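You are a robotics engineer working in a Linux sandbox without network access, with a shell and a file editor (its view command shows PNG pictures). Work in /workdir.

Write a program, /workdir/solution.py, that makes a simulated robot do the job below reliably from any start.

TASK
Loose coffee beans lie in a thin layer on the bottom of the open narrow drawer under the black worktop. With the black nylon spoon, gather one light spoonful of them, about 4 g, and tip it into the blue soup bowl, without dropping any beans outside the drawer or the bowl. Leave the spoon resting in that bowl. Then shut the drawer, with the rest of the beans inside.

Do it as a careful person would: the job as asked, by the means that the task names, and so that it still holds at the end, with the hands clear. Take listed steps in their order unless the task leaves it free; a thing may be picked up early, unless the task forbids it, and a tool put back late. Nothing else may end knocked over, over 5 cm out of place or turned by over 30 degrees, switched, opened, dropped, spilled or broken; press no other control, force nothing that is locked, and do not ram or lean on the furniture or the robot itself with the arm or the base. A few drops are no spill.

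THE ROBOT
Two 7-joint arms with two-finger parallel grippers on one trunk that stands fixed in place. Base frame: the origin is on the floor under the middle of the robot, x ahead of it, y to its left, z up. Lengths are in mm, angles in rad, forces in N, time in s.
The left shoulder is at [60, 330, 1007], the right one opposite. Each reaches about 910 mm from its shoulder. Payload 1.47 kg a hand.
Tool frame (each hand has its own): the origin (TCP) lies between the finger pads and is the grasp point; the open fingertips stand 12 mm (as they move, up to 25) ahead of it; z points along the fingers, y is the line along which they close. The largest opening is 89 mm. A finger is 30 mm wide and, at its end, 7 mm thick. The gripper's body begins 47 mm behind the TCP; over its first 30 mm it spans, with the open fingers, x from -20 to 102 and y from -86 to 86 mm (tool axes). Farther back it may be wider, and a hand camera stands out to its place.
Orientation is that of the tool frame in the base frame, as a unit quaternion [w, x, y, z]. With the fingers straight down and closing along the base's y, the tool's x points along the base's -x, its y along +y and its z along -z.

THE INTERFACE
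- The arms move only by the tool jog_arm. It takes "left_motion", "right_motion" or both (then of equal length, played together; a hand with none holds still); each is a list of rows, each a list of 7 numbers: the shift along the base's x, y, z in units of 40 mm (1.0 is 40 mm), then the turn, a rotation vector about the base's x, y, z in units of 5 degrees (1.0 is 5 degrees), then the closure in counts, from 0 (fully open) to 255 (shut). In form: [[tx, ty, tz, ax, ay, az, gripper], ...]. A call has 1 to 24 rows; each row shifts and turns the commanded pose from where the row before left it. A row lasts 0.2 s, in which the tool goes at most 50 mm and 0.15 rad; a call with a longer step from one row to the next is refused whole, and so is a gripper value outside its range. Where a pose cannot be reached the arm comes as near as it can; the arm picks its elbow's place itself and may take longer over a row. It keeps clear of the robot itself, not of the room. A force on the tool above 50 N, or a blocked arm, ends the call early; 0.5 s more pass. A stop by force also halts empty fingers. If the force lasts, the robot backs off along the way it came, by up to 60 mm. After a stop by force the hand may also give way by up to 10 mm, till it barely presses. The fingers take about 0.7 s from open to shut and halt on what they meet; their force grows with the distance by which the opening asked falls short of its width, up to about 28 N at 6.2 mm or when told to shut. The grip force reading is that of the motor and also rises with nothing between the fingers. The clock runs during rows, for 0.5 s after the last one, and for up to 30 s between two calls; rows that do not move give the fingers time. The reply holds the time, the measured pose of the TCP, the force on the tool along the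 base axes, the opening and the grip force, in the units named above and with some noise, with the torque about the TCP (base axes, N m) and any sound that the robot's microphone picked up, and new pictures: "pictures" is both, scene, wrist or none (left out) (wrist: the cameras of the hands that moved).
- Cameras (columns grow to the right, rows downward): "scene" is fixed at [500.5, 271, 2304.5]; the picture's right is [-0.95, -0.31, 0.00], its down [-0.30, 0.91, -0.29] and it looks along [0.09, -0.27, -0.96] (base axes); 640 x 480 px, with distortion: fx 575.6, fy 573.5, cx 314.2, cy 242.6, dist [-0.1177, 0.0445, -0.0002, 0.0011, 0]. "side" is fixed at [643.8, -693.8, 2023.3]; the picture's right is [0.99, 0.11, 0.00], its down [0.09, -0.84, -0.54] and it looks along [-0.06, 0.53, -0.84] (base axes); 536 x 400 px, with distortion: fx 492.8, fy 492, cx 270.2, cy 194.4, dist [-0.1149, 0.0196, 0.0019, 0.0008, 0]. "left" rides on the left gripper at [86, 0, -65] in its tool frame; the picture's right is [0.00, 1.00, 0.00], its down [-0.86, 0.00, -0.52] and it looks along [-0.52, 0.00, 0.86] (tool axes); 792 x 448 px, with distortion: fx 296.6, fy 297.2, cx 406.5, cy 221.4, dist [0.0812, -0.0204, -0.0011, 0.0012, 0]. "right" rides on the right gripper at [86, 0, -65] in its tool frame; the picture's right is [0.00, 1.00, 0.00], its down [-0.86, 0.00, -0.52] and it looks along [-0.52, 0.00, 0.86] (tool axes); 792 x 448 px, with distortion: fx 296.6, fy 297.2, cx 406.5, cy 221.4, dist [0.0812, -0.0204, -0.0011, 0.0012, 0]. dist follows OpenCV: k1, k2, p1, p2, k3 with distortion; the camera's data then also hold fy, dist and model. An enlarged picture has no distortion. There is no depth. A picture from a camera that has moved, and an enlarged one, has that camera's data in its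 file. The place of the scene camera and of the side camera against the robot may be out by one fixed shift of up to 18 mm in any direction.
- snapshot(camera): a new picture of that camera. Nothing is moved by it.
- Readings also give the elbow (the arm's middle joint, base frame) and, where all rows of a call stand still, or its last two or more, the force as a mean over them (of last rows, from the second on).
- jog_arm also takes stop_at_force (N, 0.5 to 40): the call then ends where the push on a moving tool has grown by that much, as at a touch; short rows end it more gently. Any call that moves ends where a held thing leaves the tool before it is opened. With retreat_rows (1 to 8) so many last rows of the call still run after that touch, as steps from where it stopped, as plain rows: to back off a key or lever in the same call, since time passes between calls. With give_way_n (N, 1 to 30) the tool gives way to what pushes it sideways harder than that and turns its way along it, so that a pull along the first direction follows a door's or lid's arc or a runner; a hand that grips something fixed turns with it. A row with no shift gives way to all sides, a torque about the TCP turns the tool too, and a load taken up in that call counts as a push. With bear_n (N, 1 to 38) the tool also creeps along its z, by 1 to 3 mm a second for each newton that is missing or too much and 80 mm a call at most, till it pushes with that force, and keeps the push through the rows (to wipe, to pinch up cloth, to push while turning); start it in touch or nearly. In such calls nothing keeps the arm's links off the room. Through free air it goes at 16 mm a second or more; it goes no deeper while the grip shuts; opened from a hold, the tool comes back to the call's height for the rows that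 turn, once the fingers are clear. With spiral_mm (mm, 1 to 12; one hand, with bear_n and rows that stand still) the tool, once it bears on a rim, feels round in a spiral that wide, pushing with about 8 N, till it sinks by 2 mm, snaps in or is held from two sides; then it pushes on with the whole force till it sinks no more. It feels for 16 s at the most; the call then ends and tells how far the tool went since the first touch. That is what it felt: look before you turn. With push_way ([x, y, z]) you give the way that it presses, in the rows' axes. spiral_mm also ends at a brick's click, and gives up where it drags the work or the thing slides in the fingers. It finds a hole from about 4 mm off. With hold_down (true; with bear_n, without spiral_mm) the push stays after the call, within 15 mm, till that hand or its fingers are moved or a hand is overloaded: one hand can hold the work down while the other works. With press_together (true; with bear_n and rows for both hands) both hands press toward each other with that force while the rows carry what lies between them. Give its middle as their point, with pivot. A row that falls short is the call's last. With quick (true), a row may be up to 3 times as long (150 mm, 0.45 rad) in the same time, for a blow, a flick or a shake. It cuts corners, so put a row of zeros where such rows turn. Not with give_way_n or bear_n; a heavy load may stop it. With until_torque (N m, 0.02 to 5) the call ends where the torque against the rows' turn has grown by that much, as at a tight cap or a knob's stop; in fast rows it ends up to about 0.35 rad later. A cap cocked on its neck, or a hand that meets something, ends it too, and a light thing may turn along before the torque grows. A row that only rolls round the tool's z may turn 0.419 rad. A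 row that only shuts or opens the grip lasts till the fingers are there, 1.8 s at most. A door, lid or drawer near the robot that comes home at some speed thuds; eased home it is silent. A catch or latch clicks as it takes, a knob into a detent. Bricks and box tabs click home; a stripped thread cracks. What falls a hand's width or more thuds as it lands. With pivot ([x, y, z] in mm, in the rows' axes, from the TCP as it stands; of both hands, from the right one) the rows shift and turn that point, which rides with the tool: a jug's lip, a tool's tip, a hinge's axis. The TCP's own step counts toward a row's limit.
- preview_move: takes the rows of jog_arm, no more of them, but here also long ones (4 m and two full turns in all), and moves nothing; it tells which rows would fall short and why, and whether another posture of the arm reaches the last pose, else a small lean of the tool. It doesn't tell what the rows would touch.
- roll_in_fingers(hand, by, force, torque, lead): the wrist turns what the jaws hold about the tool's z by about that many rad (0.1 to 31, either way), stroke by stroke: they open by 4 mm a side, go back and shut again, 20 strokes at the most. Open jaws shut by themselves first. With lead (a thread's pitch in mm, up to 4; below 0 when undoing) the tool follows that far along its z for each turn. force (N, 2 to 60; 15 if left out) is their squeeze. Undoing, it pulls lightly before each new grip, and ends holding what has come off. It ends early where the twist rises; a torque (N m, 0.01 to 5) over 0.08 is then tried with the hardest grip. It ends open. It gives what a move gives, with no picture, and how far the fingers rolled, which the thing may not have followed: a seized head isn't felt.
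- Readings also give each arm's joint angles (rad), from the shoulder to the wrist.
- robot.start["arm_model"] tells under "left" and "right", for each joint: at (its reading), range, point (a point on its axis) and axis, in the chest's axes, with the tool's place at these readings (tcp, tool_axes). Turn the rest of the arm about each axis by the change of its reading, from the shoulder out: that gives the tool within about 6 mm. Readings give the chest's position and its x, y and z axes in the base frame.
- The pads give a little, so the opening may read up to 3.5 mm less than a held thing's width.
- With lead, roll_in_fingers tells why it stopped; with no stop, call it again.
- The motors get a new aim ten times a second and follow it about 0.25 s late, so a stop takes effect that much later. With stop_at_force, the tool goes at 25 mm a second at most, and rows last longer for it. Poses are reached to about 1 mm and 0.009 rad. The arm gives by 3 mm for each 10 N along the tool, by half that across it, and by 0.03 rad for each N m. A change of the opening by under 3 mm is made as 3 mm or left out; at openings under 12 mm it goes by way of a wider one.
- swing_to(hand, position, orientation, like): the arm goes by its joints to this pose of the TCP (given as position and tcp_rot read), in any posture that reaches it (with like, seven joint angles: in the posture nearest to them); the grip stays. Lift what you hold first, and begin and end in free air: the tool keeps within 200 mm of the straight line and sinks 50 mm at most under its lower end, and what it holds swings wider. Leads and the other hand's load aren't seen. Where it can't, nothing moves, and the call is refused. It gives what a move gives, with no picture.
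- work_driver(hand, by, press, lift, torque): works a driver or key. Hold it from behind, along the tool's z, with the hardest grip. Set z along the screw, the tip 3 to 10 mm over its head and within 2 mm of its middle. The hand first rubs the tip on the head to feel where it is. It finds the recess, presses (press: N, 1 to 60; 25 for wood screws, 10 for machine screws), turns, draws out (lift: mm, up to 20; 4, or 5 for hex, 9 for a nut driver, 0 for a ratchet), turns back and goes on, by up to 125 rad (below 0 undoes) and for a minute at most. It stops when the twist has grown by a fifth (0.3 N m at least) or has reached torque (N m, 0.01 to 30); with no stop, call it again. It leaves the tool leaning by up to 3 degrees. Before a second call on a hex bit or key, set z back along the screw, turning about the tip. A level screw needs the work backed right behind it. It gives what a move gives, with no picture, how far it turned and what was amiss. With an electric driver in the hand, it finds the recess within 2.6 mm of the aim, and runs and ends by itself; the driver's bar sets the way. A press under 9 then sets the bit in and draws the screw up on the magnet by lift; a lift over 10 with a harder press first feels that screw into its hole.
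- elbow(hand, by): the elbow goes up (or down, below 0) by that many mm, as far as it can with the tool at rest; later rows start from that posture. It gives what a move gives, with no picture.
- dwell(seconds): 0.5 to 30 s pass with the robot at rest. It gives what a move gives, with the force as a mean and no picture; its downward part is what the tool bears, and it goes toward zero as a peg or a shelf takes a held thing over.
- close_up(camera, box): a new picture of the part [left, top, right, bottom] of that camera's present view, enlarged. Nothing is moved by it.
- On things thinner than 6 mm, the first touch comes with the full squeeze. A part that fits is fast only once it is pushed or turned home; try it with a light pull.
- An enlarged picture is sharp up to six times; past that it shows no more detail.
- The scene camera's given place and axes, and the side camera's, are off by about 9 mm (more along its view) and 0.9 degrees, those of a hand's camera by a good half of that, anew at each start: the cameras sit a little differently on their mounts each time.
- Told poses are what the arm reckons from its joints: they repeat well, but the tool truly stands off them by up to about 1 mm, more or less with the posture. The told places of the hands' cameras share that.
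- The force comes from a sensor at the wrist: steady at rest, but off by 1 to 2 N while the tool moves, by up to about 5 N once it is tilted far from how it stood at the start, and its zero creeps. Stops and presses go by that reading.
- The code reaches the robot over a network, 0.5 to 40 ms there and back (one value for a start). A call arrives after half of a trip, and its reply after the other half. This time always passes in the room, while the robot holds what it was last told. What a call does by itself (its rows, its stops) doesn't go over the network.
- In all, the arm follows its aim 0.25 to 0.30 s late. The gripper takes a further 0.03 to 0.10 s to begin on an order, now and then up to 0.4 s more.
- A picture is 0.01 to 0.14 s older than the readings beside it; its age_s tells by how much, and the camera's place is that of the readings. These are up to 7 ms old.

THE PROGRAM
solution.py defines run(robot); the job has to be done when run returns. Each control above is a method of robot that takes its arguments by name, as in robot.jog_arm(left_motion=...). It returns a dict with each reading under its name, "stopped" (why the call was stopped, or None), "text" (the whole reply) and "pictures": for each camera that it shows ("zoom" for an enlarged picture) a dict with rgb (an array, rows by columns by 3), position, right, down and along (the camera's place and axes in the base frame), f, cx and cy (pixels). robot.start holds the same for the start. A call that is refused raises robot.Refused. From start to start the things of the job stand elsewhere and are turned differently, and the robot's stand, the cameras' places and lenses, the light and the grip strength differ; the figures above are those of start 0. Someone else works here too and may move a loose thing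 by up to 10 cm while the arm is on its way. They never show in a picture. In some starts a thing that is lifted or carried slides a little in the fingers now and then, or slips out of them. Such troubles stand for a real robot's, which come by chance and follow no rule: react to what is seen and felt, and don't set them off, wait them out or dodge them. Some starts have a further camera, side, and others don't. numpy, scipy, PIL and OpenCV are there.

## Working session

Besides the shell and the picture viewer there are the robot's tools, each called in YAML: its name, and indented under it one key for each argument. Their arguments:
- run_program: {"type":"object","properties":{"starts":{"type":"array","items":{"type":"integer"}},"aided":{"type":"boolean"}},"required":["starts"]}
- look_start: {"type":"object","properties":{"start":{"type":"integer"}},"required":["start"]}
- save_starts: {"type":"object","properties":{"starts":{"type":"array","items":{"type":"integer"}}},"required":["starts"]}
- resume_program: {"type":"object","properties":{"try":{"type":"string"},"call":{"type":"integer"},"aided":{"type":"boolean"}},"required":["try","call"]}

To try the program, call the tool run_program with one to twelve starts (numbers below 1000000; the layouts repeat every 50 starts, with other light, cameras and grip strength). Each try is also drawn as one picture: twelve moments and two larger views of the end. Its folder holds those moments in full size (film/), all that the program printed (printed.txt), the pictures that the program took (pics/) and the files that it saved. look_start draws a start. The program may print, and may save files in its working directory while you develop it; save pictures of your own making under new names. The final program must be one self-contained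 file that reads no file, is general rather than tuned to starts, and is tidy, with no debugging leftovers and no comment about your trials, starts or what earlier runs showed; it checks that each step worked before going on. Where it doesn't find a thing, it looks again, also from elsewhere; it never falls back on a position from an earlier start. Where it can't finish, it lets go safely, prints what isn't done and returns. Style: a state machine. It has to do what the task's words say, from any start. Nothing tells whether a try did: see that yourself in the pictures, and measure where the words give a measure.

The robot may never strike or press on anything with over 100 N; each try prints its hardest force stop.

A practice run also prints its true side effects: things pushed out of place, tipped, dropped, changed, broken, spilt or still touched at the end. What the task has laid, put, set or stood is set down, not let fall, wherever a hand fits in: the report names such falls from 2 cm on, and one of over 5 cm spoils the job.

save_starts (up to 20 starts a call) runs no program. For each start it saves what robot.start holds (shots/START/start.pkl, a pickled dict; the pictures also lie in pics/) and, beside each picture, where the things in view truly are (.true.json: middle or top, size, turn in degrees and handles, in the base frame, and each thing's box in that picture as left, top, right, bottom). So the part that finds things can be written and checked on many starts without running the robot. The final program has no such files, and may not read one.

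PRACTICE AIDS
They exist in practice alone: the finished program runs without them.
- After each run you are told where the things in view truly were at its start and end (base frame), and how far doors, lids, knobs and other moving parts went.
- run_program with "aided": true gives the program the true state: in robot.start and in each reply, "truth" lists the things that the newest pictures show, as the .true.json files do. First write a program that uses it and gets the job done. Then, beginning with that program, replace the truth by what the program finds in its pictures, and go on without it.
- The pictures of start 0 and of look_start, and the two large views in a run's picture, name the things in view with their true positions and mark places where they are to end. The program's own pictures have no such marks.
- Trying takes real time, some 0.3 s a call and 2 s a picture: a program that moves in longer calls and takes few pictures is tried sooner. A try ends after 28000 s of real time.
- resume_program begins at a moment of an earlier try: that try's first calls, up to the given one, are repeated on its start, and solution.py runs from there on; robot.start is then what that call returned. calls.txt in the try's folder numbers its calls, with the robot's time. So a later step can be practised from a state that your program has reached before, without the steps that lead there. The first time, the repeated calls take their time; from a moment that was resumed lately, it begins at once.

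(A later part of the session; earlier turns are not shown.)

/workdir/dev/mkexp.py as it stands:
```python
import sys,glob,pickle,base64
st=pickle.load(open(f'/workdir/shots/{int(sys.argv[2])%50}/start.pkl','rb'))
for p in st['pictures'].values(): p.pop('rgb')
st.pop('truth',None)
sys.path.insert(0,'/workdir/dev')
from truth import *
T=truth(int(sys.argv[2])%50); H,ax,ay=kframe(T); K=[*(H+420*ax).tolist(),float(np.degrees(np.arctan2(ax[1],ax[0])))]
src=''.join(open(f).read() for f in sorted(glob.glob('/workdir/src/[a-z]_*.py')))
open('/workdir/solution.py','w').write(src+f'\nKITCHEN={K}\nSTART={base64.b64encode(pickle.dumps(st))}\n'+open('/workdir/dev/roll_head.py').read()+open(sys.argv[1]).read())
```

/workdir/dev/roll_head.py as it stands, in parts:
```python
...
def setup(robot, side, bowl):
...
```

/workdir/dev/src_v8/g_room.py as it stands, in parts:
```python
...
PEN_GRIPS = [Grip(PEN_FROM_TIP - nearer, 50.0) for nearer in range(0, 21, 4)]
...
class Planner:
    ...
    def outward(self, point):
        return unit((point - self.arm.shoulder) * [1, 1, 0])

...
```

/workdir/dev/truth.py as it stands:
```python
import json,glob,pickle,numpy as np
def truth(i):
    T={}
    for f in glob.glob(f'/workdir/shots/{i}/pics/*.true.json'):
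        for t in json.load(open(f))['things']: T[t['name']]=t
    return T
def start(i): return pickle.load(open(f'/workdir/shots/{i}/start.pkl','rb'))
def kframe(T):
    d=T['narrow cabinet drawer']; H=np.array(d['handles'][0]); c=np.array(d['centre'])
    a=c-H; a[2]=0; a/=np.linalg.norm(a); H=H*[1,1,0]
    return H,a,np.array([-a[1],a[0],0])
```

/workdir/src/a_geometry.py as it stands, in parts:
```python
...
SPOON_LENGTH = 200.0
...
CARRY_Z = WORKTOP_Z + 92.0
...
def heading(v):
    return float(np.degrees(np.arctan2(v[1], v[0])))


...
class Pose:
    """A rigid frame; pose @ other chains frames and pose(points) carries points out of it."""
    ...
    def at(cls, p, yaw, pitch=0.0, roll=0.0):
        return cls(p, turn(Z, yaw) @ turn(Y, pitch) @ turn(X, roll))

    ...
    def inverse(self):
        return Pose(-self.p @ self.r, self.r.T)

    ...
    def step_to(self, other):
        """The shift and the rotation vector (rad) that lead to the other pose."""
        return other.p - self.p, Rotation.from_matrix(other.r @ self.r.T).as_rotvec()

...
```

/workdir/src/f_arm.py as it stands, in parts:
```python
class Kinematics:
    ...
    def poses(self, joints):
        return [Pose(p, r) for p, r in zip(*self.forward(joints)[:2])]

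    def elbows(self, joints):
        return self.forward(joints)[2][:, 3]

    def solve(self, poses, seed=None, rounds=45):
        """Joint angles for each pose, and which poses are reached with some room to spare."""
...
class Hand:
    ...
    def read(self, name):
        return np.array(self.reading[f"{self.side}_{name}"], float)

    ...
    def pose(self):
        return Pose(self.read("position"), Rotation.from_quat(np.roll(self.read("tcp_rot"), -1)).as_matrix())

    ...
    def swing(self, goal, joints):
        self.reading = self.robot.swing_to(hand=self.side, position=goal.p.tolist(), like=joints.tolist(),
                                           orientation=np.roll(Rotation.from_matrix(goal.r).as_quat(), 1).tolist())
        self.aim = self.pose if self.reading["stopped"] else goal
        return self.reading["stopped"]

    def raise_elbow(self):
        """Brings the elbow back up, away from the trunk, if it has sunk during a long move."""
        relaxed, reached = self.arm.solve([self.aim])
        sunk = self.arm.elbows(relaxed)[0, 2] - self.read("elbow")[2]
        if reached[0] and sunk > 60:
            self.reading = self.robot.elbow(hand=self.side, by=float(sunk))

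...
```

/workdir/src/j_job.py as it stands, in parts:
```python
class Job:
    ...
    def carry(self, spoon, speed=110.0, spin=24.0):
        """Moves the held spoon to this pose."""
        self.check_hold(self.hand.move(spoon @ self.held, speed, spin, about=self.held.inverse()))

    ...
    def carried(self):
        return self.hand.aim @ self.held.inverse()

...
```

```bash
cd /workdir && cat src/f_arm.py src/j_job.py
```

```text
class Kinematics:
    """One arm's joints, for many postures at a time."""

    RELAXED = np.array([0.0, 0.3, 0.0, 1.3, 0.0, 0.8, 0.0])
    STRETCHED_ELBOW = 0.65
    STIFFNESS = np.array([0.02, 0.06, 0.2, 0.0, 0.1, 0.02, 0.02])

    def __init__(self, start, side):
        model = start["arm_model"][side]
        chest = Pose(start["chest position"], np.transpose(start["chest axes"]))
        self.zero = np.array(model["at"])
        self.low, self.high = np.transpose(model["range"]) + [[0.2], [-0.2]]
        self.points = chest(model["point"])
        self.axes = unit(model["axis"]) @ chest.r.T
        self.tool = chest @ Pose(model["tcp"], Rotation.from_matrix(np.transpose(model["tool_axes"])).as_matrix())
        self.shoulder = self.points[0]

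    def forward(self, joints):
        """The tool's places and axes, and each joint's point and axis."""
        spin, shift = np.tile(np.eye(3), (len(joints), 1, 1)), np.zeros((len(joints), 3))
        points, axes = [], []
        for point, axis, angles in zip(self.points, self.axes, (joints - self.zero).T):
            points.append(spin @ point + shift)
            axes.append(spin @ axis)
            spin = spin @ Rotation.from_rotvec(angles[:, None] * axis).as_matrix()
            shift = points[-1] - spin @ point
        return spin @ self.tool.p + shift, spin @ self.tool.r, np.stack(points, 1), np.stack(axes, 1)

    def poses(self, joints):
        return [Pose(p, r) for p, r in zip(*self.forward(joints)[:2])]

    def elbows(self, joints):
        return self.forward(joints)[2][:, 3]

    def solve(self, poses, seed=None, rounds=45):
        """Joint angles for each pose, and which poses are reached with some room to spare."""
        places, spins = np.array([pose.p for pose in poses]), np.array([pose.r for pose in poses])
        if seed is None:
            wrists = places - 270 * spins[:, :, 2] - self.shoulder
            seed = np.tile(self.RELAXED, (len(poses), 1))
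            seed[:, 0] = np.arctan2(wrists[:, 1], wrists[:, 0]) * self.axes[0, 2]
        joints = np.broadcast_to(seed, (len(poses), 7))
        for left in range(rounds, -1, -1):
            place, spin, points, axes = self.forward(joints)
            error = np.hstack([(places - place) / 300, Rotation.from_matrix(spins @ spin.swapaxes(1, 2)).as_rotvec()])
            size = np.linalg.norm(error, axis=1)
            columns = np.concatenate([np.cross(axes, place[:, None] - points) / 300, axes], 2)
            damping = (1e-4 + 0.02 * np.minimum(size, 1))[:, None, None] * np.eye(6)
            inverse = columns @ np.linalg.inv(columns.swapaxes(1, 2) @ columns + damping)
            relax = (self.RELAXED - joints) * self.STIFFNESS * (left > 8)
            step = relax + np.einsum("nij,nj->ni", inverse, error - np.einsum("nij,ni->nj", columns, relax))
            step /= np.maximum(2 * np.abs(step).max(1, keepdims=True), 1)
            joints = np.clip(joints + step, self.low, self.high)
        return joints, (size < 0.003) & (joints[:, 3] > self.STRETCHED_ELBOW)


class Hand:
    """Moves one hand and keeps track of the pose that it was last told."""

    ROW_SECONDS = 0.2
    MOST_ROWS = 24

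    def __init__(self, robot, side):
        self.robot, self.side = robot, side
        self.reading = robot.start
        self.arm = Kinematics(robot.start, side)
        self.aim = self.pose
        self.closure = 0
        self.mount = None       # how the camera truly sits against its told pose, once that is measured

    def read(self, name):
        return np.array(self.reading[f"{self.side}_{name}"], float)

    @property
    def pose(self):
        return Pose(self.read("position"), Rotation.from_quat(np.roll(self.read("tcp_rot"), -1)).as_matrix())

    @property
    def opening(self):
        return float(self.read("opening"))

    @property
    def parking(self):
        """The joint angles that put the hand high up at its own side, with the elbow behind the shoulder."""
        outward = 1 if self.side == "left" else -1
        roll = np.clip(self.read("joint angles")[6], -2.4, 2.4)
        return np.array([0.15 * outward, -0.39, 0.38 * outward, 1.49, 0.16 * outward, 2.02, roll])

    def rows(self, poses):
        steps = [a.step_to(b) for a, b in zip([self.aim] + poses, poses)]
        return [[*(shift / 40).tolist(), *(np.degrees(spin) / 5).tolist(), self.closure] for shift, spin in steps]

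    def can_follow(self, poses):
        reply = self.robot.preview_move(**{f"{self.side}_motion": self.rows(poses)})
        return "would fall short" not in reply["text"]

    def follow(self, poses, **options):
        """Plays one row for each pose. Returns why it was stopped, or None."""
        for first in range(0, len(poses), self.MOST_ROWS):
            part = poses[first:first + self.MOST_ROWS]
            self.reading = self.robot.jog_arm(**{f"{self.side}_motion": self.rows(part)}, **options)
            shift, spin = self.pose.step_to(part[-1])
            short = np.linalg.norm(shift) > 8 or np.linalg.norm(spin) > 0.06
            if self.reading["stopped"] or short:
                self.aim = self.pose
                return self.reading["stopped"] or "the arm fell short"
            self.aim = part[-1]
        return None

    def move(self, goal, speed=130.0, spin=26.0, about=Pose()):
        """Eases to the goal; the origin of `about`, a frame on the tool, goes in a straight line."""
        start, goal, back = self.aim @ about, goal @ about, about.inverse()
        angle = np.linalg.norm(start.step_to(goal)[1])
        length = np.linalg.norm(goal.p - start.p) + angle * np.linalg.norm(about.p)
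        rows = max(length / speed, np.degrees(angle) / spin) / self.ROW_SECONDS + 1
        legs = int(np.ceil(rows / self.MOST_ROWS))
        shares = np.linspace(0, 1, int(np.ceil(rows / legs)) + 1)[1:]
        for leg in range(legs):
            stopped = self.follow([start.towards(goal, (leg + u * u * (3 - 2 * u)) / legs) @ back for u in shares])
            if stopped:
                return stopped
        return None

    def feel(self, way, force, step=5.0):
        """Goes slowly along this vector. Returns whether something stopped it with this force."""
        shares = np.linspace(0, 1, int(np.ceil(np.linalg.norm(way) / step)) + 1)[1:]
        return self.follow([self.aim.shifted(share * way) for share in shares], stop_at_force=force) is not None

    def swing(self, goal, joints):
        self.reading = self.robot.swing_to(hand=self.side, position=goal.p.tolist(), like=joints.tolist(),
                                           orientation=np.roll(Rotation.from_matrix(goal.r).as_quat(), 1).tolist())
        self.aim = self.pose if self.reading["stopped"] else goal
        return self.reading["stopped"]

    def raise_elbow(self):
        """Brings the elbow back up, away from the trunk, if it has sunk during a long move."""
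        relaxed, reached = self.arm.solve([self.aim])
        sunk = self.arm.elbows(relaxed)[0, 2] - self.read("elbow")[2]
        if reached[0] and sunk > 60:
            self.reading = self.robot.elbow(hand=self.side, by=float(sunk))

    def order_opening(self, opening):
        """The fingers go to this opening during the next move."""
        self.closure = int(round(255 * (1 - opening / FULL_OPENING)))

    def set_opening(self, opening):
        self.order_opening(opening)
        self.follow([self.aim])

    def shut_gently(self):
        closures = [*range(self.closure, 255, 18)[1:], 255, 255]
        self.reading = self.robot.jog_arm(**{f"{self.side}_motion": [[0] * 6 + [closure] for closure in closures]})
        self.closure = 255

    def wait(self, seconds=0.5):
        self.reading = self.robot.dwell(seconds=seconds)

    def look(self, box=None):
        """A view from the hand's camera, enlarged to the box if one is given."""
        if box is None:
            picture = self.robot.snapshot(camera=self.side)["pictures"][self.side]
        else:
            picture = self.robot.close_up(camera=self.side, box=[int(edge) for edge in box])["pictures"]["zoom"]
        view = View(picture, self.pose, self.opening)
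        view.camera = view.camera @ (self.mount or Pose())
        return view


class Job:
    """The state machine. Each state is a method that returns the next state, or None at the end."""

    MOST_VISITS = 24
    WORKTOP_AREA = ((0, 520), (-140, 800))
    LAY_STYLES = ((24, 118), (22, 121), (20, 124), (18, 124), (16, 124), (13, 118), (9, 112))   # pitch, length inside
    PUSH_STYLES = ((65, -22, 30), (75, -45, 38), (80, -65, 48), (65, -10, 20), (65, 20, 20))    # y, twist and lean
    TIP, LAY, SHUT = "tip the beans into the bowl", "leave the spoon in the bowl", "shut the drawer"

    def __init__(self, robot):
        self.robot = robot
        self.room = Room()
        self.hand, self.other_hand = (Hand(robot, side) for side in ("right", "left"))
        self.planner, self.other_planner = (Planner(hand.arm, self.room) for hand in (self.hand, self.other_hand))
        self.scooper = None     # the planner of the hand that is to scoop
        self.drawer_view = None
        self.views = []         # the newest views of the worktop
        self.spoon = None       # its pose where it was last seen lying
        self.held = None        # the tool's pose in the frame of the spoon, while that is held
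        self.tried = []         # grips that did not work
        self.bowl_shift = np.zeros(3)
        self.scoops = 0
        self.stroke = 16.0      # how far the spoon is pushed along the drawer's bottom
        self.loaded = False
        self.heaps_judged = 0
        self.shed_pitch = 0.0   # the steepest that the heap on the spoon has been tilted
        self.push_style = None
        self.to_do = [self.TIP, self.LAY, self.SHUT]

    def run(self):
        state, visits = self.begin, Counter()
        answers_to_trouble = iter((self.start_over, self.start_over, self.give_up))
        while state is not None:
            visits[state.__name__] += 1
            try:
                if visits[state.__name__] > self.MOST_VISITS:
                    raise Trouble("too many tries")
                state = state()
            except SpoonLost:
                print("The spoon has slipped out of the fingers.")
                state = self.recover
            except (Trouble, self.robot.Refused) as reason:
                print(f"Trouble in {state.__name__}: {reason}")
                state = next(answers_to_trouble, None)
        if self.to_do:
            print(f"Not done: {', '.join(self.to_do)}.")

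    # ---- moving and looking

    def go(self, goal, **options):
        stopped = self.hand.move(goal, **options)
        if stopped:
            raise Trouble(stopped)

    def travel(self, goal):
        """Swings the empty hand to a pose in free air, by way of a high one if things are in between."""
        def clear(a, b):
            poses = self.hand.arm.poses(np.linspace(a, b, 20))
            gaps = self.room.clearance(poses, hand_spheres(FULL_OPENING))
            heights = [pose.p[2] for pose in poses]
            return gaps.min() >= min(gaps[0], gaps[-1], 45) - 5 and min(heights) >= min(heights[0], heights[-1]) - 15

        joints, reached = self.hand.arm.solve([goal])
        if not reached[0]:
            raise Trouble("a pose is out of reach")
        if not clear(self.hand.read("joint angles"), joints[0]):
            outward = self.planner.outward((goal.p + self.hand.aim.p) / 2)
            high = Pose.at(self.hand.arm.shoulder + 500 * outward + 220 * Z, heading(outward)) @ pinch(0, 30)
            self.swing(high, self.hand.arm.solve([high])[0][0])
        self.swing(goal, joints[0])

    def swing(self, goal, joints):
        """A long swing is made in parts, so that it keeps to the way that was checked."""
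        start = self.hand.read("joint angles")
        postures = np.linspace(start, joints, int(np.abs(joints - start).max() / 1.3) + 2)[1:]
        for pose, posture in zip(self.hand.arm.poses(postures)[:-1] + [goal], postures):
            stopped = self.hand.swing(pose, posture)
            if stopped:
                raise Trouble(stopped)

    def change_hands(self):
        """Takes the working hand out of the way and goes on with the other."""
        self.swing(self.hand.arm.poses(self.hand.parking[None])[0], self.hand.parking)
        self.hand, self.other_hand = self.other_hand, self.hand
        self.planner, self.other_planner = self.other_planner, self.planner

    def look_at(self, target, height=320.0, twist=0.0):
        """A view of the target from as nearly above it as the arm can get."""
        outward = self.planner.outward(target)
        distance = (target - self.hand.arm.shoulder) @ outward
        tools = []
        for short in np.unique(np.maximum(distance - np.arange(450, 731, 40), 0)):
            camera = target - short * outward + height * Z
            along = unit(target - camera)
            right = unit(np.cross(along, turn(Z, twist) @ outward))
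            axes = np.column_stack([right, np.cross(along, right), along]) @ CAMERA_AXES
            tools.append(Pose(camera - axes @ CAMERA_PLACE, axes))
        for tool in itertools.compress(tools, self.planner.usable(tools, FULL_OPENING, 40.0)):
            with contextlib.suppress(self.robot.Refused):
                self.travel(tool)
                self.hand.wait()
                return self.hand.look()
        raise Trouble("no place to look from")

    def look_around(self):
        """Takes views of the worktop, which also show how the camera sits on the hand. Returns that correction."""
        self.views = [self.look_at(self.worktop(x, y), height, twist) for x, y, height, twist in
                      ((130, 80, 320, -20), (110, 320, 280, 45), (210, 400, 340, 0))]
        correction = calibrate(self.views, self.room.kitchen)
        self.hand.mount = (self.hand.mount or Pose()) @ correction
        for view in self.views:
            view.camera = view.camera @ correction
        self.planner.choose_pen(self.views[0])
        return correction

    def fixed_views(self):
        return [View(self.robot.snapshot(camera=name)["pictures"][name])
                for name in ("scene", "side") if name in self.robot.start["pictures"]]

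    def worktop(self, x, y):
        return self.room.kitchen([x, y, WORKTOP_Z])

    def bowl_moved(self, view):
        """Updates the bowl's place if the view shows it, and tells whether it has changed."""
        before, bowl = self.room.bowl, find_bowl(view, self.room.kitchen)
        if bowl is not None:
            self.room.bowl = bowl
        return bowl is not None and (before is None or np.linalg.norm(bowl - before) > 8)

    # ---- finding things

    def begin(self):
        self.change_hands()
        return self.find_drawer

    def find_drawer(self):
        def guesses():
            yield from sorted((spot_drawer(view) for view in self.fixed_views()), key=lambda guess: -guess[1])
            for y in (-100, 150):
< truncated lines 308-447 >
...    if hand.aim.p[2] > touch_z + 3.5:
            self.back_off()
            return False
        hand.follow([hand.aim.shifted((max(touch_z - 1.5 - hand.aim.p[2], 0) + shortening + FINGERTIP_GAP) * Z)])
        return True

    def pick(self, grip):
        """Shuts on the handle and lifts the spoon a little. Returns whether that worked."""
        if self.come_down(grip):
            self.hand.shut_gently()
            if abs(self.hand.opening - handle_width(grip.from_tip)) < 4:
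                self.held = grip.held
                self.spoon = self.carried
                self.carry(self.spoon.shifted(Planner.LIFT * Z), speed=25)
                return True
            self.let_go()
        self.tried.append(grip)
        return False

    def let_go(self):
        self.held = None
        self.hand.set_opening(Grip.opening)
        self.back_off()

    def back_off(self):
        approach = self.planner.approach(self.hand.aim)
        self.hand.move(self.hand.aim.towards(approach, 0.25), speed=60)
        if self.hand.move(approach):
            self.hand.move(approach)

    def carry(self, spoon, speed=110.0, spin=24.0):
        """Moves the held spoon to this pose."""
        self.check_hold(self.hand.move(spoon @ self.held, speed, spin, about=self.held.inverse()))

    def check_hold(self, stopped=None):
        if stopped:
            self.hand.wait()
        if self.hand.opening < 4:
            raise SpoonLost()
        if stopped:
            raise Trouble(stopped)

    @property
    def carried(self):
        return self.hand.aim @ self.held.inverse()

    def shift_spoon(self):
        """Brings the spoon nearer to lying so that it can be taken like a pen."""
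        places = self.scooper.resting_places()
        helper = self.other_planner if self.planner is self.scooper else self.planner
        planner, way = plan_shift(self.scooper, helper, self.spoon, places, self.tried)
        if way is None:
            raise Trouble("the spoon lies out of reach")
        if planner is not self.planner:
            self.change_hands()
        if self.hand.mount is None:
            self.look_around()
        if isinstance(way, Rake):
            self.rake(way)
        elif self.pick(way):
            self.lay_elsewhere(way, places)
        return self.look_again

    def rake(self, rake):
        if self.come_down(rake):
            tools = rake.stroke(self.spoon)[0]
            rise = self.hand.aim.p[2] - tools[0].p[2] + 0.4
            self.hand.follow([tool.shifted(rise * Z) for tool in tools[1:]], stop_at_force=10)
            self.hand.follow([self.hand.aim.shifted(8 * unit(tools[-2].p - tools[-1].p) + 8 * Z)])
            self.back_off()

    def lay_elsewhere(self, grip, places):
        ways = (way for _, way in self.planner.carries(self.spoon, grip, places))
        way = next(filter(self.hand.can_follow, ways), None)
        if way is None:
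            self.tried.append(grip)
        else:
            self.check_hold(self.hand.move(way[-1], about=grip.held.inverse() @ Pose(-X * SPOON_LENGTH / 2)))
        self.carry(self.carried.shifted((0.5 - Planner.LIFT) * Z), speed=15)
        self.spoon = self.carried
        self.let_go()

    def take_spoon(self):
        if self.planner is not self.scooper:
            self.change_hands()
        if not self.pick(self.planner.pen):
            return self.look_again
        self.look_at_dish()
        self.carry(self.carried.shifted((CARRY_Z - self.carried.p[2]) * Z), speed=70)
        return self.go_to_drawer if self.TIP in self.to_do else self.go_to_bowl

    def look_at_dish(self):
        """Sees how the held spoon now sits in the fingers, and returns the areas of the beans on it."""
        picture = self.robot.start["pictures"][self.hand.side]
        half = 0.62 * picture["f"]
        view = self.hand.look([picture["cx"] - half, 0, picture["cx"] + half, picture["cy"] + 0.1 * picture["f"]])
        self.check_hold()
        spoon = fit_held_spoon(view, view.tool @ self.held.inverse(), self.loaded)
        self.held = spoon.inverse() @ view.tool
        return bean_areas(view, spoon)

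    # ---- the beans

    def go_to_drawer(self):
        """Takes the spoon along the worktop and then out over the drawer."""
        corner = self.room.kitchen([50, 70, CARRY_Z])
        over_corner = Pose.at(corner, heading(self.planner.outward(corner))) @ Pose(X * SPOON_LENGTH / 2)
        for spoon in (over_corner, self.room.at(-40, 0, CARRY_Z)):
            self.carry(spoon)
            self.hand.raise_elbow()
        self.look_at_dish()
        self.carry(self.room.at(-70, 0, 830, 8))
        return self.scoop

    def scoop(self):
        """Scoops at the next spot in the drawer where the arm has room."""
        spots = self.planner.scoop_spots() or SCOOP_SPOTS
        for _ in spots:
            down, up = self.room.scooping(spots[self.scoops % len(spots)], self.stroke)
            self.scoops += 1
            if self.hand.can_follow([spoon @ self.held for spoon in (down + up)[::3] + up[-1:]]):
                self.carry(down[0])
                self.loaded, self.shed_pitch = True, 0.0
                for part in (down[1:], up):
                    self.check_hold(self.hand.follow([spoon @ self.held for spoon in part]))
                return self.judge_heap
        raise Trouble("the beans are out of reach")

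    def judge_heap(self):
        """Measures the heap over the drawer, clear of the bowl and with the dark worktop behind it."""
        bowl_x, bowl_y, _ = self.room.kitchen.inverse()(self.room.bowl)
        lane = np.copysign(30, -bowl_y) if np.hypot(bowl_x, bowl_y) < 120 else 0.0
        back = max(BOWL_RADIUS + 30 - np.hypot(bowl_x + 28, bowl_y - lane), 0)
        self.carry(self.room.at(-28 - back, lane, WORKTOP_Z + 40 + back), 50, 10)
        excess = heap_grams(self.look_at_dish()[0]) - WANTED_GRAMS
        self.heaps_judged += 1
        if abs(excess) < min(0.45 + 0.05 * self.heaps_judged, 1.0):
            self.carry(self.room.at(-28 - back, lane, CARRY_Z), 45, 10)
            return self.go_to_bowl
        if not self.shed_pitch:
            self.stroke = np.clip(self.stroke - 3 * excess, 10, 55)
        if excess > 0:
            self.shed_pitch = min(max(self.shed_pitch, 10) + 2 + 2.2 * excess, 40)
            return self.shed
        self.carry(self.room.at(-70, 0, 830, 8), 70)
        return self.scoop

    def shed(self):
        """Lets some beans roll off the tip, low over the layer."""
        self.carry(self.room.at(-60, 0, 825, 6), 70)
        self.carry(self.room.at(-100, 0, 785, self.shed_pitch), 50, 10)
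        self.carry(self.room.at(-60, 0, 825), 50, 12)
        return self.judge_heap

    def at_bowl(self, beyond, z, pitch=CARRY_PITCH, roll=0.0):
        """The spoon pointing away from the shoulder, its tip so far beyond the bowl's middle."""
        outward = self.planner.outward(self.room.bowl)
        return Pose.at(self.room.bowl * [1, 1, 0] + beyond * outward + z * Z, heading(outward), pitch, roll)

    def first_in_reach(self, spoons):
        """The first of these poses of the held spoon that the arm can come down to."""
        for spoon in spoons:
            if self.hand.can_follow([spoon.shifted(12 * Z) @ self.held, spoon @ self.held]):
                return spoon
        raise Trouble("the bowl is out of reach")

    def go_to_bowl(self):
        """Carries the spoon over the bowl and makes sure that the bowl is still there."""
        def views():
            yield self.hand.look()
            self.carry(self.at_bowl(-60, CARRY_Z + 110), 45, 10)
            yield self.hand.look()
            yield from self.fixed_views()

        self.carry(self.at_bowl(0, CARRY_Z), 45, 10)
        for count, view in enumerate(views()):
            if find_bowl(view, self.room.kitchen) is not None:
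                if self.bowl_moved(view) or count:
                    return self.go_to_bowl
                return self.tip if self.TIP in self.to_do else self.lay_spoon
        raise Trouble("the bowl is no longer to be seen")

    def tip(self):
        """Lowers the dish under the rim and rolls it over, to both sides where there is room."""
        if self.look_at_dish()[0] < WANTED_AREA / 2:
            print("The beans have left the spoon on the way to the bowl.")
            return self.go_to_drawer
        lowered = self.first_in_reach(self.at_bowl(2 * pitch - 27, BOWL_RIM_Z + 14 - 1.25 * pitch, pitch)
                                      for pitch in (16, 12, 8))
        self.carry(lowered, 35, 10)

        def rolling(roll):
            return [lowered @ Pose(r=turn(X, angle)) @ self.held for angle in np.linspace(0, roll, 7)[1:]]

        def lack_of_room(roll):
            return max(30 - self.room.clearance(rolling(roll), hand_spheres(20)[8:]).min(), 0)

        empty = False
        for roll in sorted((65, -65), key=lack_of_room):
            if not (empty and lack_of_room(roll) > 10) and self.hand.can_follow(rolling(roll)):
                self.carry(lowered @ Pose(r=turn(X, roll)), 70, 22)
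                self.carry(lowered)
                self.loaded = False
                empty = self.look_at_dish()[1] < 100
        if not empty:
            raise Trouble("the beans stay on the spoon")
        self.to_do.remove(self.TIP)
        return self.lay_spoon

    def lay_spoon(self):
        """Lets go with the handle on the rim and the dish as low over the bottom as the arm reaches.

        The tip stays off the wall, where it would pinch a bean and flick it out."""
        def leaning(pitch, inside):
            spoon = self.at_bowl(2 - BOWL_RADIUS, BOWL_RIM_Z + 9, pitch) @ Pose(inside * X)
            return spoon.shifted(max(BOWL_RIM_Z + 3 - (spoon @ self.held)(FINGER_CORNER)[2], 0) * Z)

        laid = self.first_in_reach(itertools.starmap(leaning, self.LAY_STYLES))
        self.carry(laid.shifted(12 * Z), 50)
        self.carry(laid, 12)
        self.let_go()
        return self.check_spoon

    def check_spoon(self):
        self.hand.set_opening(FULL_OPENING)
        for twist in (0, 35):
            self.views = [self.look_at(self.at_bowl(-40, BOWL_RIM_Z).p, 260.0, twist)]
            self.bowl_moved(self.views[0])
            if handle_on_rim(self.views[0], self.room.bowl):
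                self.to_do = [self.SHUT]
                return self.return_bowl if np.linalg.norm(self.bowl_shift) > 20 else self.go_to_front
        self.to_do = [self.LAY, self.SHUT]
        return self.find_spoon

    # ---- the drawer

    def pushing(self, x, style=PUSH_STYLES[0]):
        """The tool with its shut fingertips at this x, beside the knob; it levels out towards the worktop."""
        y, twist, lean = (np.interp(x, [-300, -60], ends) for ends in zip(style, (65, -22, 72)))
        axes = pinch(0, lean, twist).r
        tips = grid([-15, 15], [-7, 7], [25]).reshape(-1, 3) @ axes.T
        return self.room.kitchen @ Pose([x, y, 815] - tips[tips[:, 0].argmax()], axes)

    def go_to_front(self):
        """Comes down between the robot and the drawer's front, with a hand and in a style that have room there."""
        start = self.room.drawer_x - PANEL_DEPTH - 25
        high = self.pushing(start + 80).shifted(280 * Z + 40 * Y)
        if self.hand.arm.solve([high])[1][0]:
            self.travel(high)
            self.hand.order_opening(0.0)
            for style in self.PUSH_STYLES:
                way = [self.pushing(x, style) for x in np.linspace(start, PANEL_SHUT_X + 14, 14)]
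                above = way[0].shifted(130 * Z)
                if self.hand.can_follow([self.hand.aim.towards(above, 0.5), above, above.shifted(-65 * Z), *way]):
                    self.go(above)
                    self.go(way[0])
                    self.push_style = style
                    return self.push_drawer
        self.change_hands()
        return self.go_to_front

    def push_drawer(self):
        xs = np.arange(self.room.drawer_x - PANEL_DEPTH - 20, -50, 4.5)
        stopped = self.hand.follow([self.pushing(x, self.push_style) for x in xs], stop_at_force=40)
        if stopped:
            raise Trouble(stopped)
        return self.ease_home

    def ease_home(self):
        """Pushes the last stretch slowly, and harder only where the drawer halts short of the cabinet's front."""
        inward = self.room.kitchen.r[:, 0]

        def gap():
            return (self.pushing(PANEL_SHUT_X).p - self.hand.pose.p) @ inward

        home = any(self.hand.feel((max(gap(), 0) + 14) * inward, force, 1.8) and gap() < 4 and force > 8
                   for force in (8, 16, 28, 38))
        self.hand.move(self.hand.aim.shifted(-150 * inward + 40 * Z))
        if not home:
            raise Trouble("the drawer does not go home")
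        self.to_do.remove(self.SHUT)
        return None

    # ---- when something goes wrong

    def rise(self):
        """Lifts the hand, and what it holds, clear of the drawer and the bowl."""
        self.hand.raise_elbow()
        lowest = self.hand.aim(FINGER_CORNER) if self.held is None else self.carried.p
        way = max(CARRY_Z - lowest[2], 0) * Z - 25 * self.planner.outward(lowest)
        self.hand.move(self.hand.aim.shifted(way), speed=45)

    def recover(self):
        """Looks for the spoon under the place where it slipped out."""
        self.spoon = Pose.at(self.carried.p * [1, 1, 0] + (WORKTOP_Z + SPOON_HEIGHT) * Z, self.carried.yaw)
        self.held, self.loaded = None, False
        self.rise()
        return self.look_again if self.TIP in self.to_do else self.check_spoon

    def start_over(self):
        """Gets clear and takes up the first step that is not done."""
        if self.room.bowl is None:
            return self.find_drawer
        self.rise()
        if self.held is None:
            self.hand.set_opening(FULL_OPENING)
            return self.find_spoon if self.LAY in self.to_do else self.go_to_front
        if self.TIP not in self.to_do:
            return self.go_to_bowl
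        if self.loaded:
            self.carry(self.room.at(-55, 0, CARRY_Z), 45, 10)
            return self.judge_heap
        self.put_back()
        return self.look_again

    def put_back(self):
        """Lays the spoon down where it was taken."""
        self.carry(self.spoon.shifted((CARRY_Z - self.spoon.p[2]) * Z))
        self.carry(self.spoon.shifted(20 * Z), 60)
        self.hand.feel(-20 * Z, 4.0, 2.0)
        self.let_go()

    def give_up(self):
        """Pours back the beans and puts down the spoon, if the hand holds them."""
        if self.held is not None:
            self.rise()
            if self.loaded:
                self.carry(self.room.at(-55, 0, CARRY_Z), 45, 10)
                self.carry(self.room.at(-60, 0, 825), 70)
                self.carry(self.room.at(-100, 0, 785, 55), 50, 12)
                self.carry(self.room.at(-60, 0, 850, 12))
                self.rise()
            self.put_back()
        return None


def run(robot):
    Job(robot).run()
```

```bash
cd /workdir && sed -n 132,282p src/j_job.py; sed -n 56,72p runs/096_start279840/calls.txt | cut -c1-260; cat dev/chk.sh; sh dev/chk.sh 096
```

```text
    def begin(self):
        self.change_hands()
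        return self.find_drawer

    def find_drawer(self):
        def guesses():
            yield from sorted((spot_drawer(view) for view in self.fixed_views()), key=lambda guess: -guess[1])
            for y in (-100, 150):
                yield spot_drawer(self.look_at(np.array([430.0, y, DRAWER_WALL_Z]), 520.0, 50.0))

        for rough, score in guesses():
            self.room.kitchen = rough @ Pose(USUAL_OPENING * X)
            if score < 0.55:
                continue
            if len(self.planner.scoop_spots()) < min(len(self.other_planner.scoop_spots()), 2):
                self.change_hands()
            self.scooper = self.planner
            target = rough([150, 0, DRAWER_WALL_Z])
            self.drawer_view = self.look_at(target, 350.0, wrap(rough.yaw - heading(self.planner.outward(target))))
            drawer = measure_drawer(self.drawer_view, spot_drawer(self.drawer_view)[0] @ Pose(15 * X))
            if drawer is not None:
                self.room.kitchen = drawer @ Pose(USUAL_OPENING * X)
                return self.survey
        raise Trouble("the open drawer was not found")

    def survey(self):
        """Measures the drawer and the worktop's edge, now with the camera's true pose."""
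        self.drawer_view.camera = self.drawer_view.camera @ self.look_around()
        drawer = measure_drawer(self.drawer_view, self.room.kitchen @ Pose(self.room.drawer_x * X))
        kitchen = drawer and (measure_worktop(self.views, drawer)
                              or measure_worktop([self.look_at(self.worktop(20, 400))], drawer))
        if kitchen is None:
            raise Trouble("the drawer and the worktop's edge could not be measured")
        self.room.kitchen, self.room.drawer_x = kitchen, kitchen.inverse()(drawer.p)[0]
        return self.find_bowl

    def find_bowl(self):
        self.room.bowl = self.search_for_bowl()
        return self.find_spoon

    def search_for_bowl(self):
        def views():
            yield from self.views
            for view in self.fixed_views():
                guess = find_bowl(view, self.room.kitchen)
                if guess is not None:
                    yield self.look_at(guess, 280.0)
            for y in (0, 200, 400):
                yield self.look_at(self.worktop(130, y))

        for view in views():
            bowl = find_bowl(view, self.room.kitchen)
            if bowl is not None:
                return bowl
        raise Trouble("the blue bowl was not found")

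    def find_spoon(self):
        def search(view):
            return find_spoon(view, self.room.kitchen, WORKTOP_Z + SPOON_HEIGHT, self.WORKTOP_AREA)

        def guesses():
            yield from sorted(map(search, self.views), key=lambda fit: -fit.whole)[:1]
            yield from (Fit(fit.pose, min(fit.whole, 0.5)) for fit in map(search, self.fixed_views()))
            for x, y in ((210, 400), (60, 250), (60, 600), (330, 450), (180, 720), (200, 0)):
                yield search(self.look_at(self.worktop(x, y)))

        for fit in guesses():
            for twist in (0, 40):
                if 0.3 < fit.whole < 0.6:
                    fit = search(self.look_at(fit.pose(-X * SPOON_LENGTH / 2), 290.0, twist))
            if fit.whole >= 0.6:
                self.spoon, self.views = fit.pose, []
                return self.get_ready
        raise Trouble("the spoon was not found on the worktop")

    def get_ready(self):
        """The spoon has to lie so that it can be taken like a pen, and the bowl has to be within its reach."""
        if not self.scooper.can_use([self.spoon])[0]:
            return self.shift_spoon
        way = self.scooper.way_into_reach()
        if way is None:
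            return self.take_spoon
        in_the_way = self.room.clearance([self.spoon.shifted(-way)], SPOON_SPHERES)[0] < 5
        return self.shift_spoon if in_the_way else self.fetch_bowl

    def look_again(self):
        """Takes a new view of where the spoon should lie."""
        self.hand.set_opening(FULL_OPENING)
        self.views = [self.look_at(self.spoon(-X * SPOON_LENGTH / 2), 300.0)]
        self.bowl_moved(self.views[0])
        return self.find_spoon

    # ---- a bowl that stands too far off

    def fetch_bowl(self):
        self.slide_bowl(self.scooper.way_into_reach())
        return self.get_ready

    def return_bowl(self):
        self.slide_bowl(-self.bowl_shift)
        return self.check_spoon

    def slide_bowl(self, way):
        """The helping hand slides the bowl by its rim, and the scooping hand sees how far it went."""
        if self.planner is self.scooper:
            self.change_hands()
        hand, tool, before = self.hand, self.scooper.rim_grip(), self.room.bowl
        self.travel(self.planner.approach(tool))
        seen = find_bowl(hand.look(), self.room.kitchen)
        still_there = seen is not None and np.linalg.norm(seen - before) < 18
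        if still_there:
            hand.order_opening(Grip.opening)
            self.go(backed(tool, Planner.NEAR))
            if not hand.feel(Planner.NEAR * tool.r[:, 2], 4.0):
                hand.shut_gently()
                hand.feel(way, 15.0)
            self.let_go()
            hand.set_opening(FULL_OPENING)
        self.change_hands()
        self.views = [self.look_at(before + way / 2, 280.0)]
        self.room.bowl = self.search_for_bowl()
        if still_there:
            self.bowl_shift += self.room.bowl - before

    # ---- picking up the spoon

    def come_down(self, way):
        """Brings the fingertips down to the worktop for a grip or rake, checking that nothing has moved."""
        hand = self.hand
        self.travel(self.planner.approach(self.spoon @ way.before))
        for near in (False, True):
            view = hand.look()
            fit = fit_spoon(view, self.spoon, LYING_MOVES)
            if self.bowl_moved(view) or fit.visible < 0.42:
                if near:
                    self.back_off()
                return False
            self.spoon = fit.pose
            tool = fit.pose @ way.before
            hand.order_opening(way.opening)
            self.go(tool.shifted(7 * Z) if near else backed(tool, Planner.NEAR), speed=50 if near else 110)

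        shortening = -fingertip_shortening(way.opening) * tool.r[2, 2]
        touch_z = tool.p[2] - FINGERTIP_GAP - shortening
        for _ in range(2):
            if hand.aim.p[2] > touch_z + 2.5:
                hand.feel((touch_z - 3.5 - hand.aim.p[2]) * Z, 3.5, 1.0)
        if hand.aim.p[2] > touch_z + 3.5:
            self.back_off()
            return False
        hand.follow([hand.aim.shifted((max(touch_z - 1.5 - hand.aim.p[2], 0) + shortening + FINGERTIP_GAP) * Z)])
56 97.0 s jog_arm
57 99.3 s jog_arm
58 100.4 s jog_arm
59 100.4 s close_up
60 102.8 s jog_arm
61 107.7 s jog_arm
62 111.2 s jog_arm
63 111.2 s close_up
64 112.4 s jog_arm
65 113.5 s dwell
66 114.2 s jog_arm
67 114.9 s jog_arm
68 115.9 s dwell
69 116.6 s jog_arm
70 117.3 s jog_arm
71 118.3 s dwell
72 119.0 s jog_arm
date; tail runs/$1*/printed.txt | grep -v '^$' | grep -B1 -v '==>' ; python3 dev/stray.py runs/$1*; python3 dev/fin.py runs/$1*; python3 -c "
import cv2,numpy as np; a=cv2.imread('/tmp/a.png')[:180]; h=cv2.imread('/tmp/h.png'); a=cv2.resize(a,(1200,171)); cv2.imwrite('/tmp/h.png',np.vstack([a,h]))"
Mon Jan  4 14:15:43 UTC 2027
==> runs/096_start279840/printed.txt <==
Trouble in go_to_drawer: the arm fell short
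Trouble in start_over: the arm fell short
Trouble in start_over: the arm fell short
Trouble in give_up: the arm fell short
Not done: tip the beans into the bowl, leave the spoon in the bowl, shut the drawer.
11 runs
```

View /tmp/h.png

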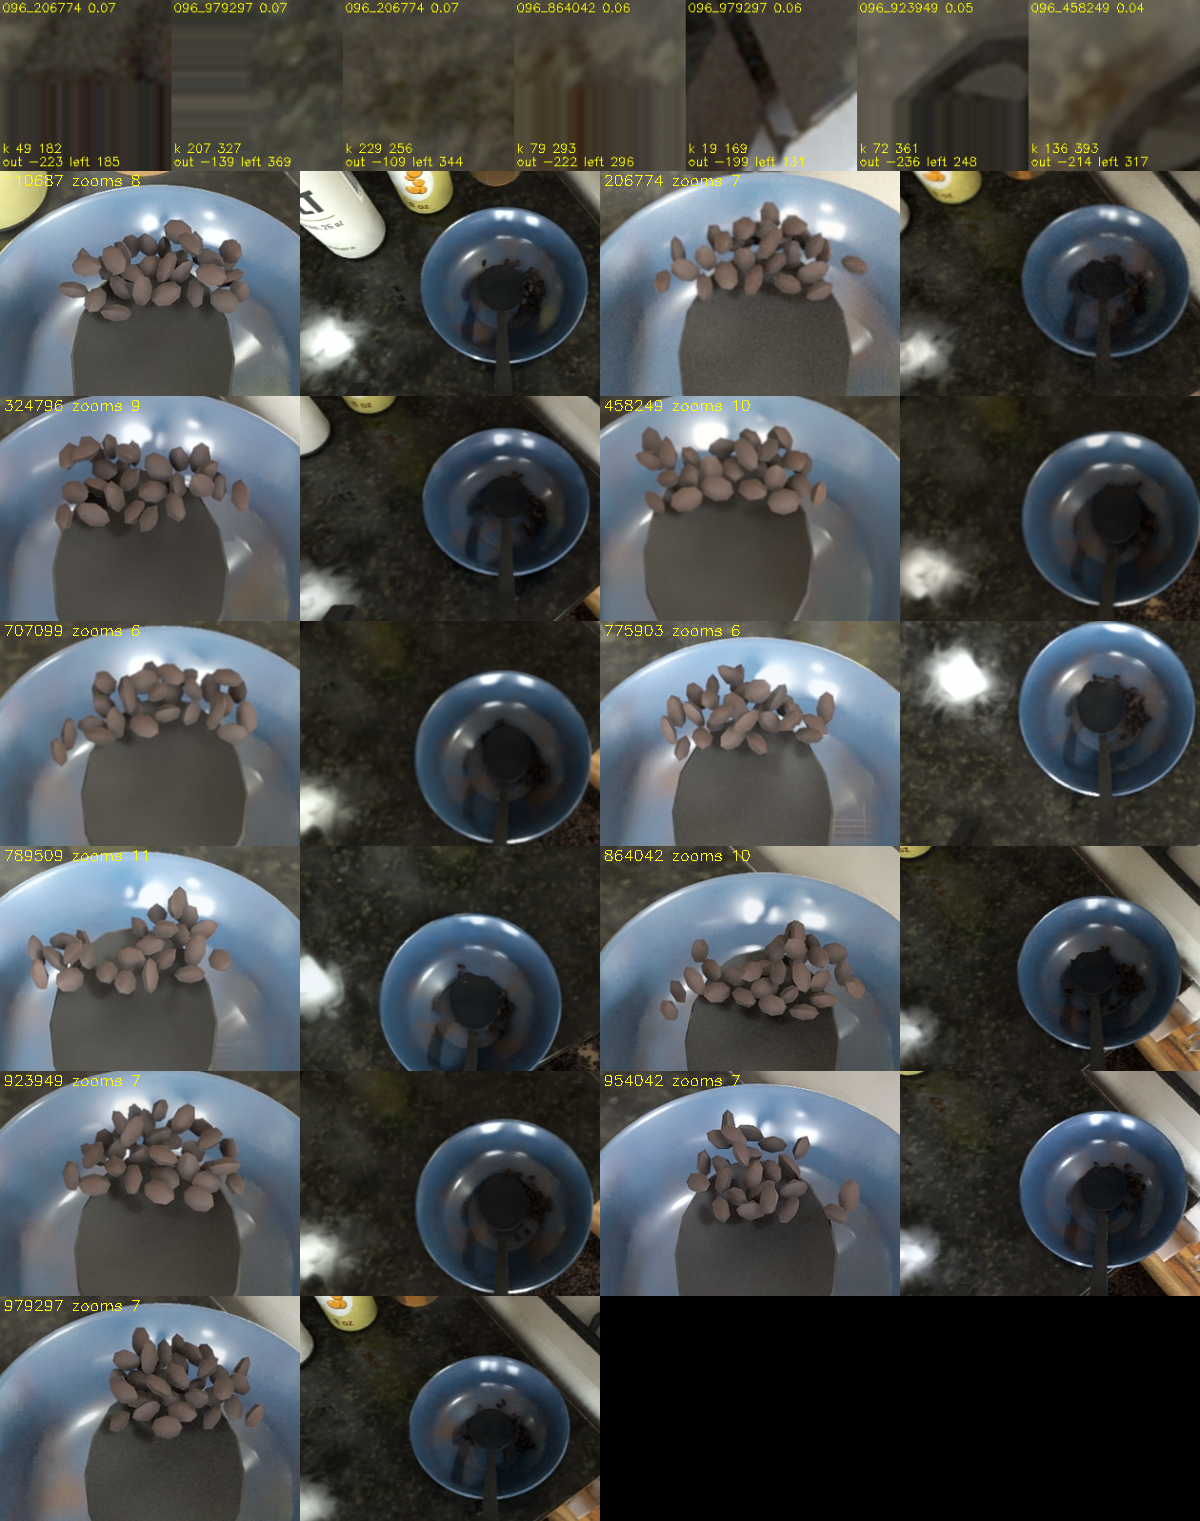

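```bash
cd /workdir && cat > dev/k2.py <<'E'
def run(robot):
    job,pic=setup(robot,'left',(568,428)); hand=job.hand; job.held=PEN_GRIPS[0].held
    job.held=min((g.held for g in PEN_GRIPS),key=lambda h:abs((hand.aim@h.inverse()).p[2]-CARRY_Z))
    print([ (hand.aim@g.held.inverse()).p.round() for g in PEN_GRIPS])
    job.room.kitchen=Pose.at(KITCHEN[:3],KITCHEN[3])
    def show(n):
        q,ok=hand.arm.solve([hand.aim]); print(n,hand.aim.p.round(),'elbow',hand.read('elbow'),'relaxed',hand.arm.elbows(q).round(),ok,'q',hand.read('joint angles'),'rq',q.round(2),(hand.pose.p-hand.aim.p).round(1),hand.reading['stopped'],hand.reading['t'])
    show('lifted')
    corner = job.room.kitchen([50, 70, CARRY_Z])
    over_corner = Pose.at(corner, heading(job.planner.outward(corner))) @ Pose(X * SPOON_LENGTH / 2)
    for spoon in (over_corner, job.room.at(-40, 0, CARRY_Z)):
        job.carry(spoon); show('carried')
        hand.raise_elbow(); show('raised'); print([l for l in hand.reading['text'].split('\n') if not l.startswith(('left_','right_','chest'))])
    job.carry(job.room.at(-70, 0, 830, 8)); show('down')
    print(hand.arm.low,hand.arm.high)
E
python3 dev/mkexp.py dev/k2.py 279840
```

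```text
(no output)
```

resume_program:
  try: "runs/096_start279840"
  call: 60

```text
start 279840: the program ran to its end; ended at 117 s after 5 calls; force stops 0; side effects: pan spoon is still touched; picture: runs/099_start279840/film.png
truly, at the start (base frame, mm): nylon spoon middle [342.0, 747.0, 919.0], turned 147.0 degrees; narrow cabinet drawer middle [424.0, 113.0, 767.0], slid to 420.0 (shut 0.0, open 430.0); soup bowl middle [568.0, 428.0, 943.0], turned -8.0 degrees
truly, at the end (base frame, mm): nylon spoon middle [450.0, 133.0, 839.0], turned -52.0 degrees; narrow cabinet drawer middle [424.0, 113.0, 767.0], slid to 420.0 (shut 0.0, open 430.0); soup bowl middle [568.0, 428.0, 943.0], turned -8.0 degrees; dishwasher start button middle [432.0, 387.0, 805.0], slid to -0.0 (shut 0.0, open 2.0); dishwasher dry button middle [411.0, 413.0, 805.0], slid to -0.0 (shut 0.0, open 2.0); dishwasher cycle button middle [392.0, 437.0, 812.0], slid to -0.0 (shut 0.0, open 2.0); front left burner knob middle [755.0, -59.0, 842.0], turned to 0.0 degrees (shut 0.0, open 200.0); striped tea towel middle [717.0, -85.0, 609.0], its own corners [[654.0, -23.0, 416.0], [762.0, -156.0, 411.0], [775.0, -152.0, 473.0], [676.0, -7.0, 477.0]], 8% lying open; back left burner knob middle [802.0, -120.0, 842.0], turned to 0.0 degrees (shut 0.0, open 200.0)
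truly, parts that move: narrow cabinet drawer slides from 0 (shut) to 430 (open) mm: 420 at the start, 420 to 420 on the way, 420 at the end; dishwasher cycle button slides from 0 (shut) to 2 (open) mm: -0 at the start, -0 to -0 on the way, -0 at the end; dishwasher dry button slides from 0 (shut) to 2 (open) mm: -0 at the start, -0 to -0 on the way, -0 at the end; dishwasher start button slides from 0 (shut) to 2 (open) mm: -0 at the start, -0 to -0 on the way, -0 at the end; front left burner knob turns from 0 (shut) to 200 (open) degrees: 0 at the start, 0 to 0 on the way, 0 at the end; foil box lid turns from 0 (shut) to 130 (open) degrees: 58 at the start, 58 to 58 on the way, 58 at the end; sign slider slides from 0 (shut) to 88 (open) mm: -0 at the start, -0 to -0 on the way, -0 at the end; back left burner knob turns from 0 (shut) to 200 (open) degrees: 0 at the start, 0 to 0 on the way, 0 at the end
[-104.76497459  240.40104476   43.5395773 ]
[array([ 468.,  669., 1009.]), array([ 464.,  670., 1009.]), array([ 460.,  670., 1009.]), array([ 456.,  671., 1009.]), array([ 452.,  671., 1009.]), array([ 448.,  672., 1009.])]
lifted [ 322.  685. 1029.] elbow [  32.   312.  1302.9] relaxed [[  35.  312. 1303.]] [ True] q [-1.005 -0.272 -0.274  2.344  0.922  1.084 -1.85 ] rq [[-1.04 -0.27 -0.24  2.34  0.93  1.09 -1.85]] [0. 0. 0.] None 103.8
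carried [ 533.  324. 1027.] elbow [  -8.9  224.1 1277.1] relaxed [[ -13.  331. 1295.]] [ True] q [-0.689 -0.545  0.799  2.576  1.335  0.237 -1.021] rq [[ 0.01 -0.42  0.    2.72  0.   -0.02 -0.  ]] [ 0.7  0.3 -0.3] None 108.5
raised [ 533.  324. 1027.] elbow [  -8.9  224.1 1277.1] relaxed [[ -13.  331. 1295.]] [ True] q [-0.689 -0.545  0.799  2.576  1.335  0.237 -1.021] rq [[ 0.01 -0.42  0.    2.72  0.   -0.02 -0.  ]] [ 0.7  0.3 -0.3] None 108.5
['t: 108.5', "left joints allow a turn about the tool's z of: [4.014, -4.014]"]
carried [ 437.  123. 1037.] elbow [-106.   113.1 1126. ] relaxed [[  36.  337. 1303.]] [ True] q [-0.737 -1.22   1.194  2.311  0.494  0.993  0.841] rq [[ 0.67 -0.25  0.19  2.27 -0.82  1.21  1.85]] [ 0.3  0.2 -0.3] None 112.6
raised [ 437.  123. 1037.] elbow [   6.1  310.  1298.8] relaxed [[  36.  337. 1303.]] [ True] q [ 0.199 -0.312  0.604  2.286 -0.705  1.114  1.77 ] rq [[ 0.67 -0.25  0.19  2.27 -0.82  1.21  1.85]] [ 0.1  0.7 -0.2] None 114.6
['t: 114.6']
down [416. 106. 870.] elbow [  99.1  288.9 1299. ] relaxed [[  96.  287. 1299.]] [ True] q [ 0.168  0.019  0.707  2.435 -0.984  0.948  2.238] rq [[ 0.8   0.01  0.07  2.44 -0.98  0.94  2.23]] [-0.6 -0.8 -0.5] None 117.1
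[-2.85433 -1.82458 -2.85433  0.14764 -2.85433 -1.45806 -2.85433] [2.85433 1.85949 2.85433 2.95905 2.85433 2.90669 2.85433]
```

```bash
cd /workdir && cat > dev/k1.py <<'E'
def run(robot):
    job,pic=setup(robot,'left',(568,428)); hand=job.hand; job.held=PEN_GRIPS[0].held
    job.room.kitchen=Pose.at(KITCHEN[:3],KITCHEN[3])
    def show(n):
        q,ok=hand.arm.solve([hand.aim]); print(n,hand.aim.p.round(),'elbow',hand.read('elbow'),'relaxed',hand.arm.elbows(q).round(),ok,'q',hand.read('joint angles'),'rq',q.round(2),(hand.pose.p-hand.aim.p).round(1),hand.reading['stopped'],hand.reading['t'])
    show('stuck')
    q0=hand.read('joint angles'); q1=hand.arm.solve([hand.aim])[0][0]
    for p in hand.arm.poses(np.linspace(q0,q1,7)):
        s,r=hand.aim.step_to(p); print(s.round(),np.degrees(r).round(), ((p@job.held.inverse()).p-job.carried.p).round())
    goal=hand.aim
    for i in range(4):
        q=hand.read('joint angles'); like=q+(q1-q)/(4-i)
        try: print(hand.swing(goal,like))
        except robot.Refused as e: print('refused',e)
        show('swung')
    job.carry(job.room.at(-70, 0, 830, 8)); show('down')
E
python3 dev/mkexp.py dev/k1.py 279840
```

```text
(no output)
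```

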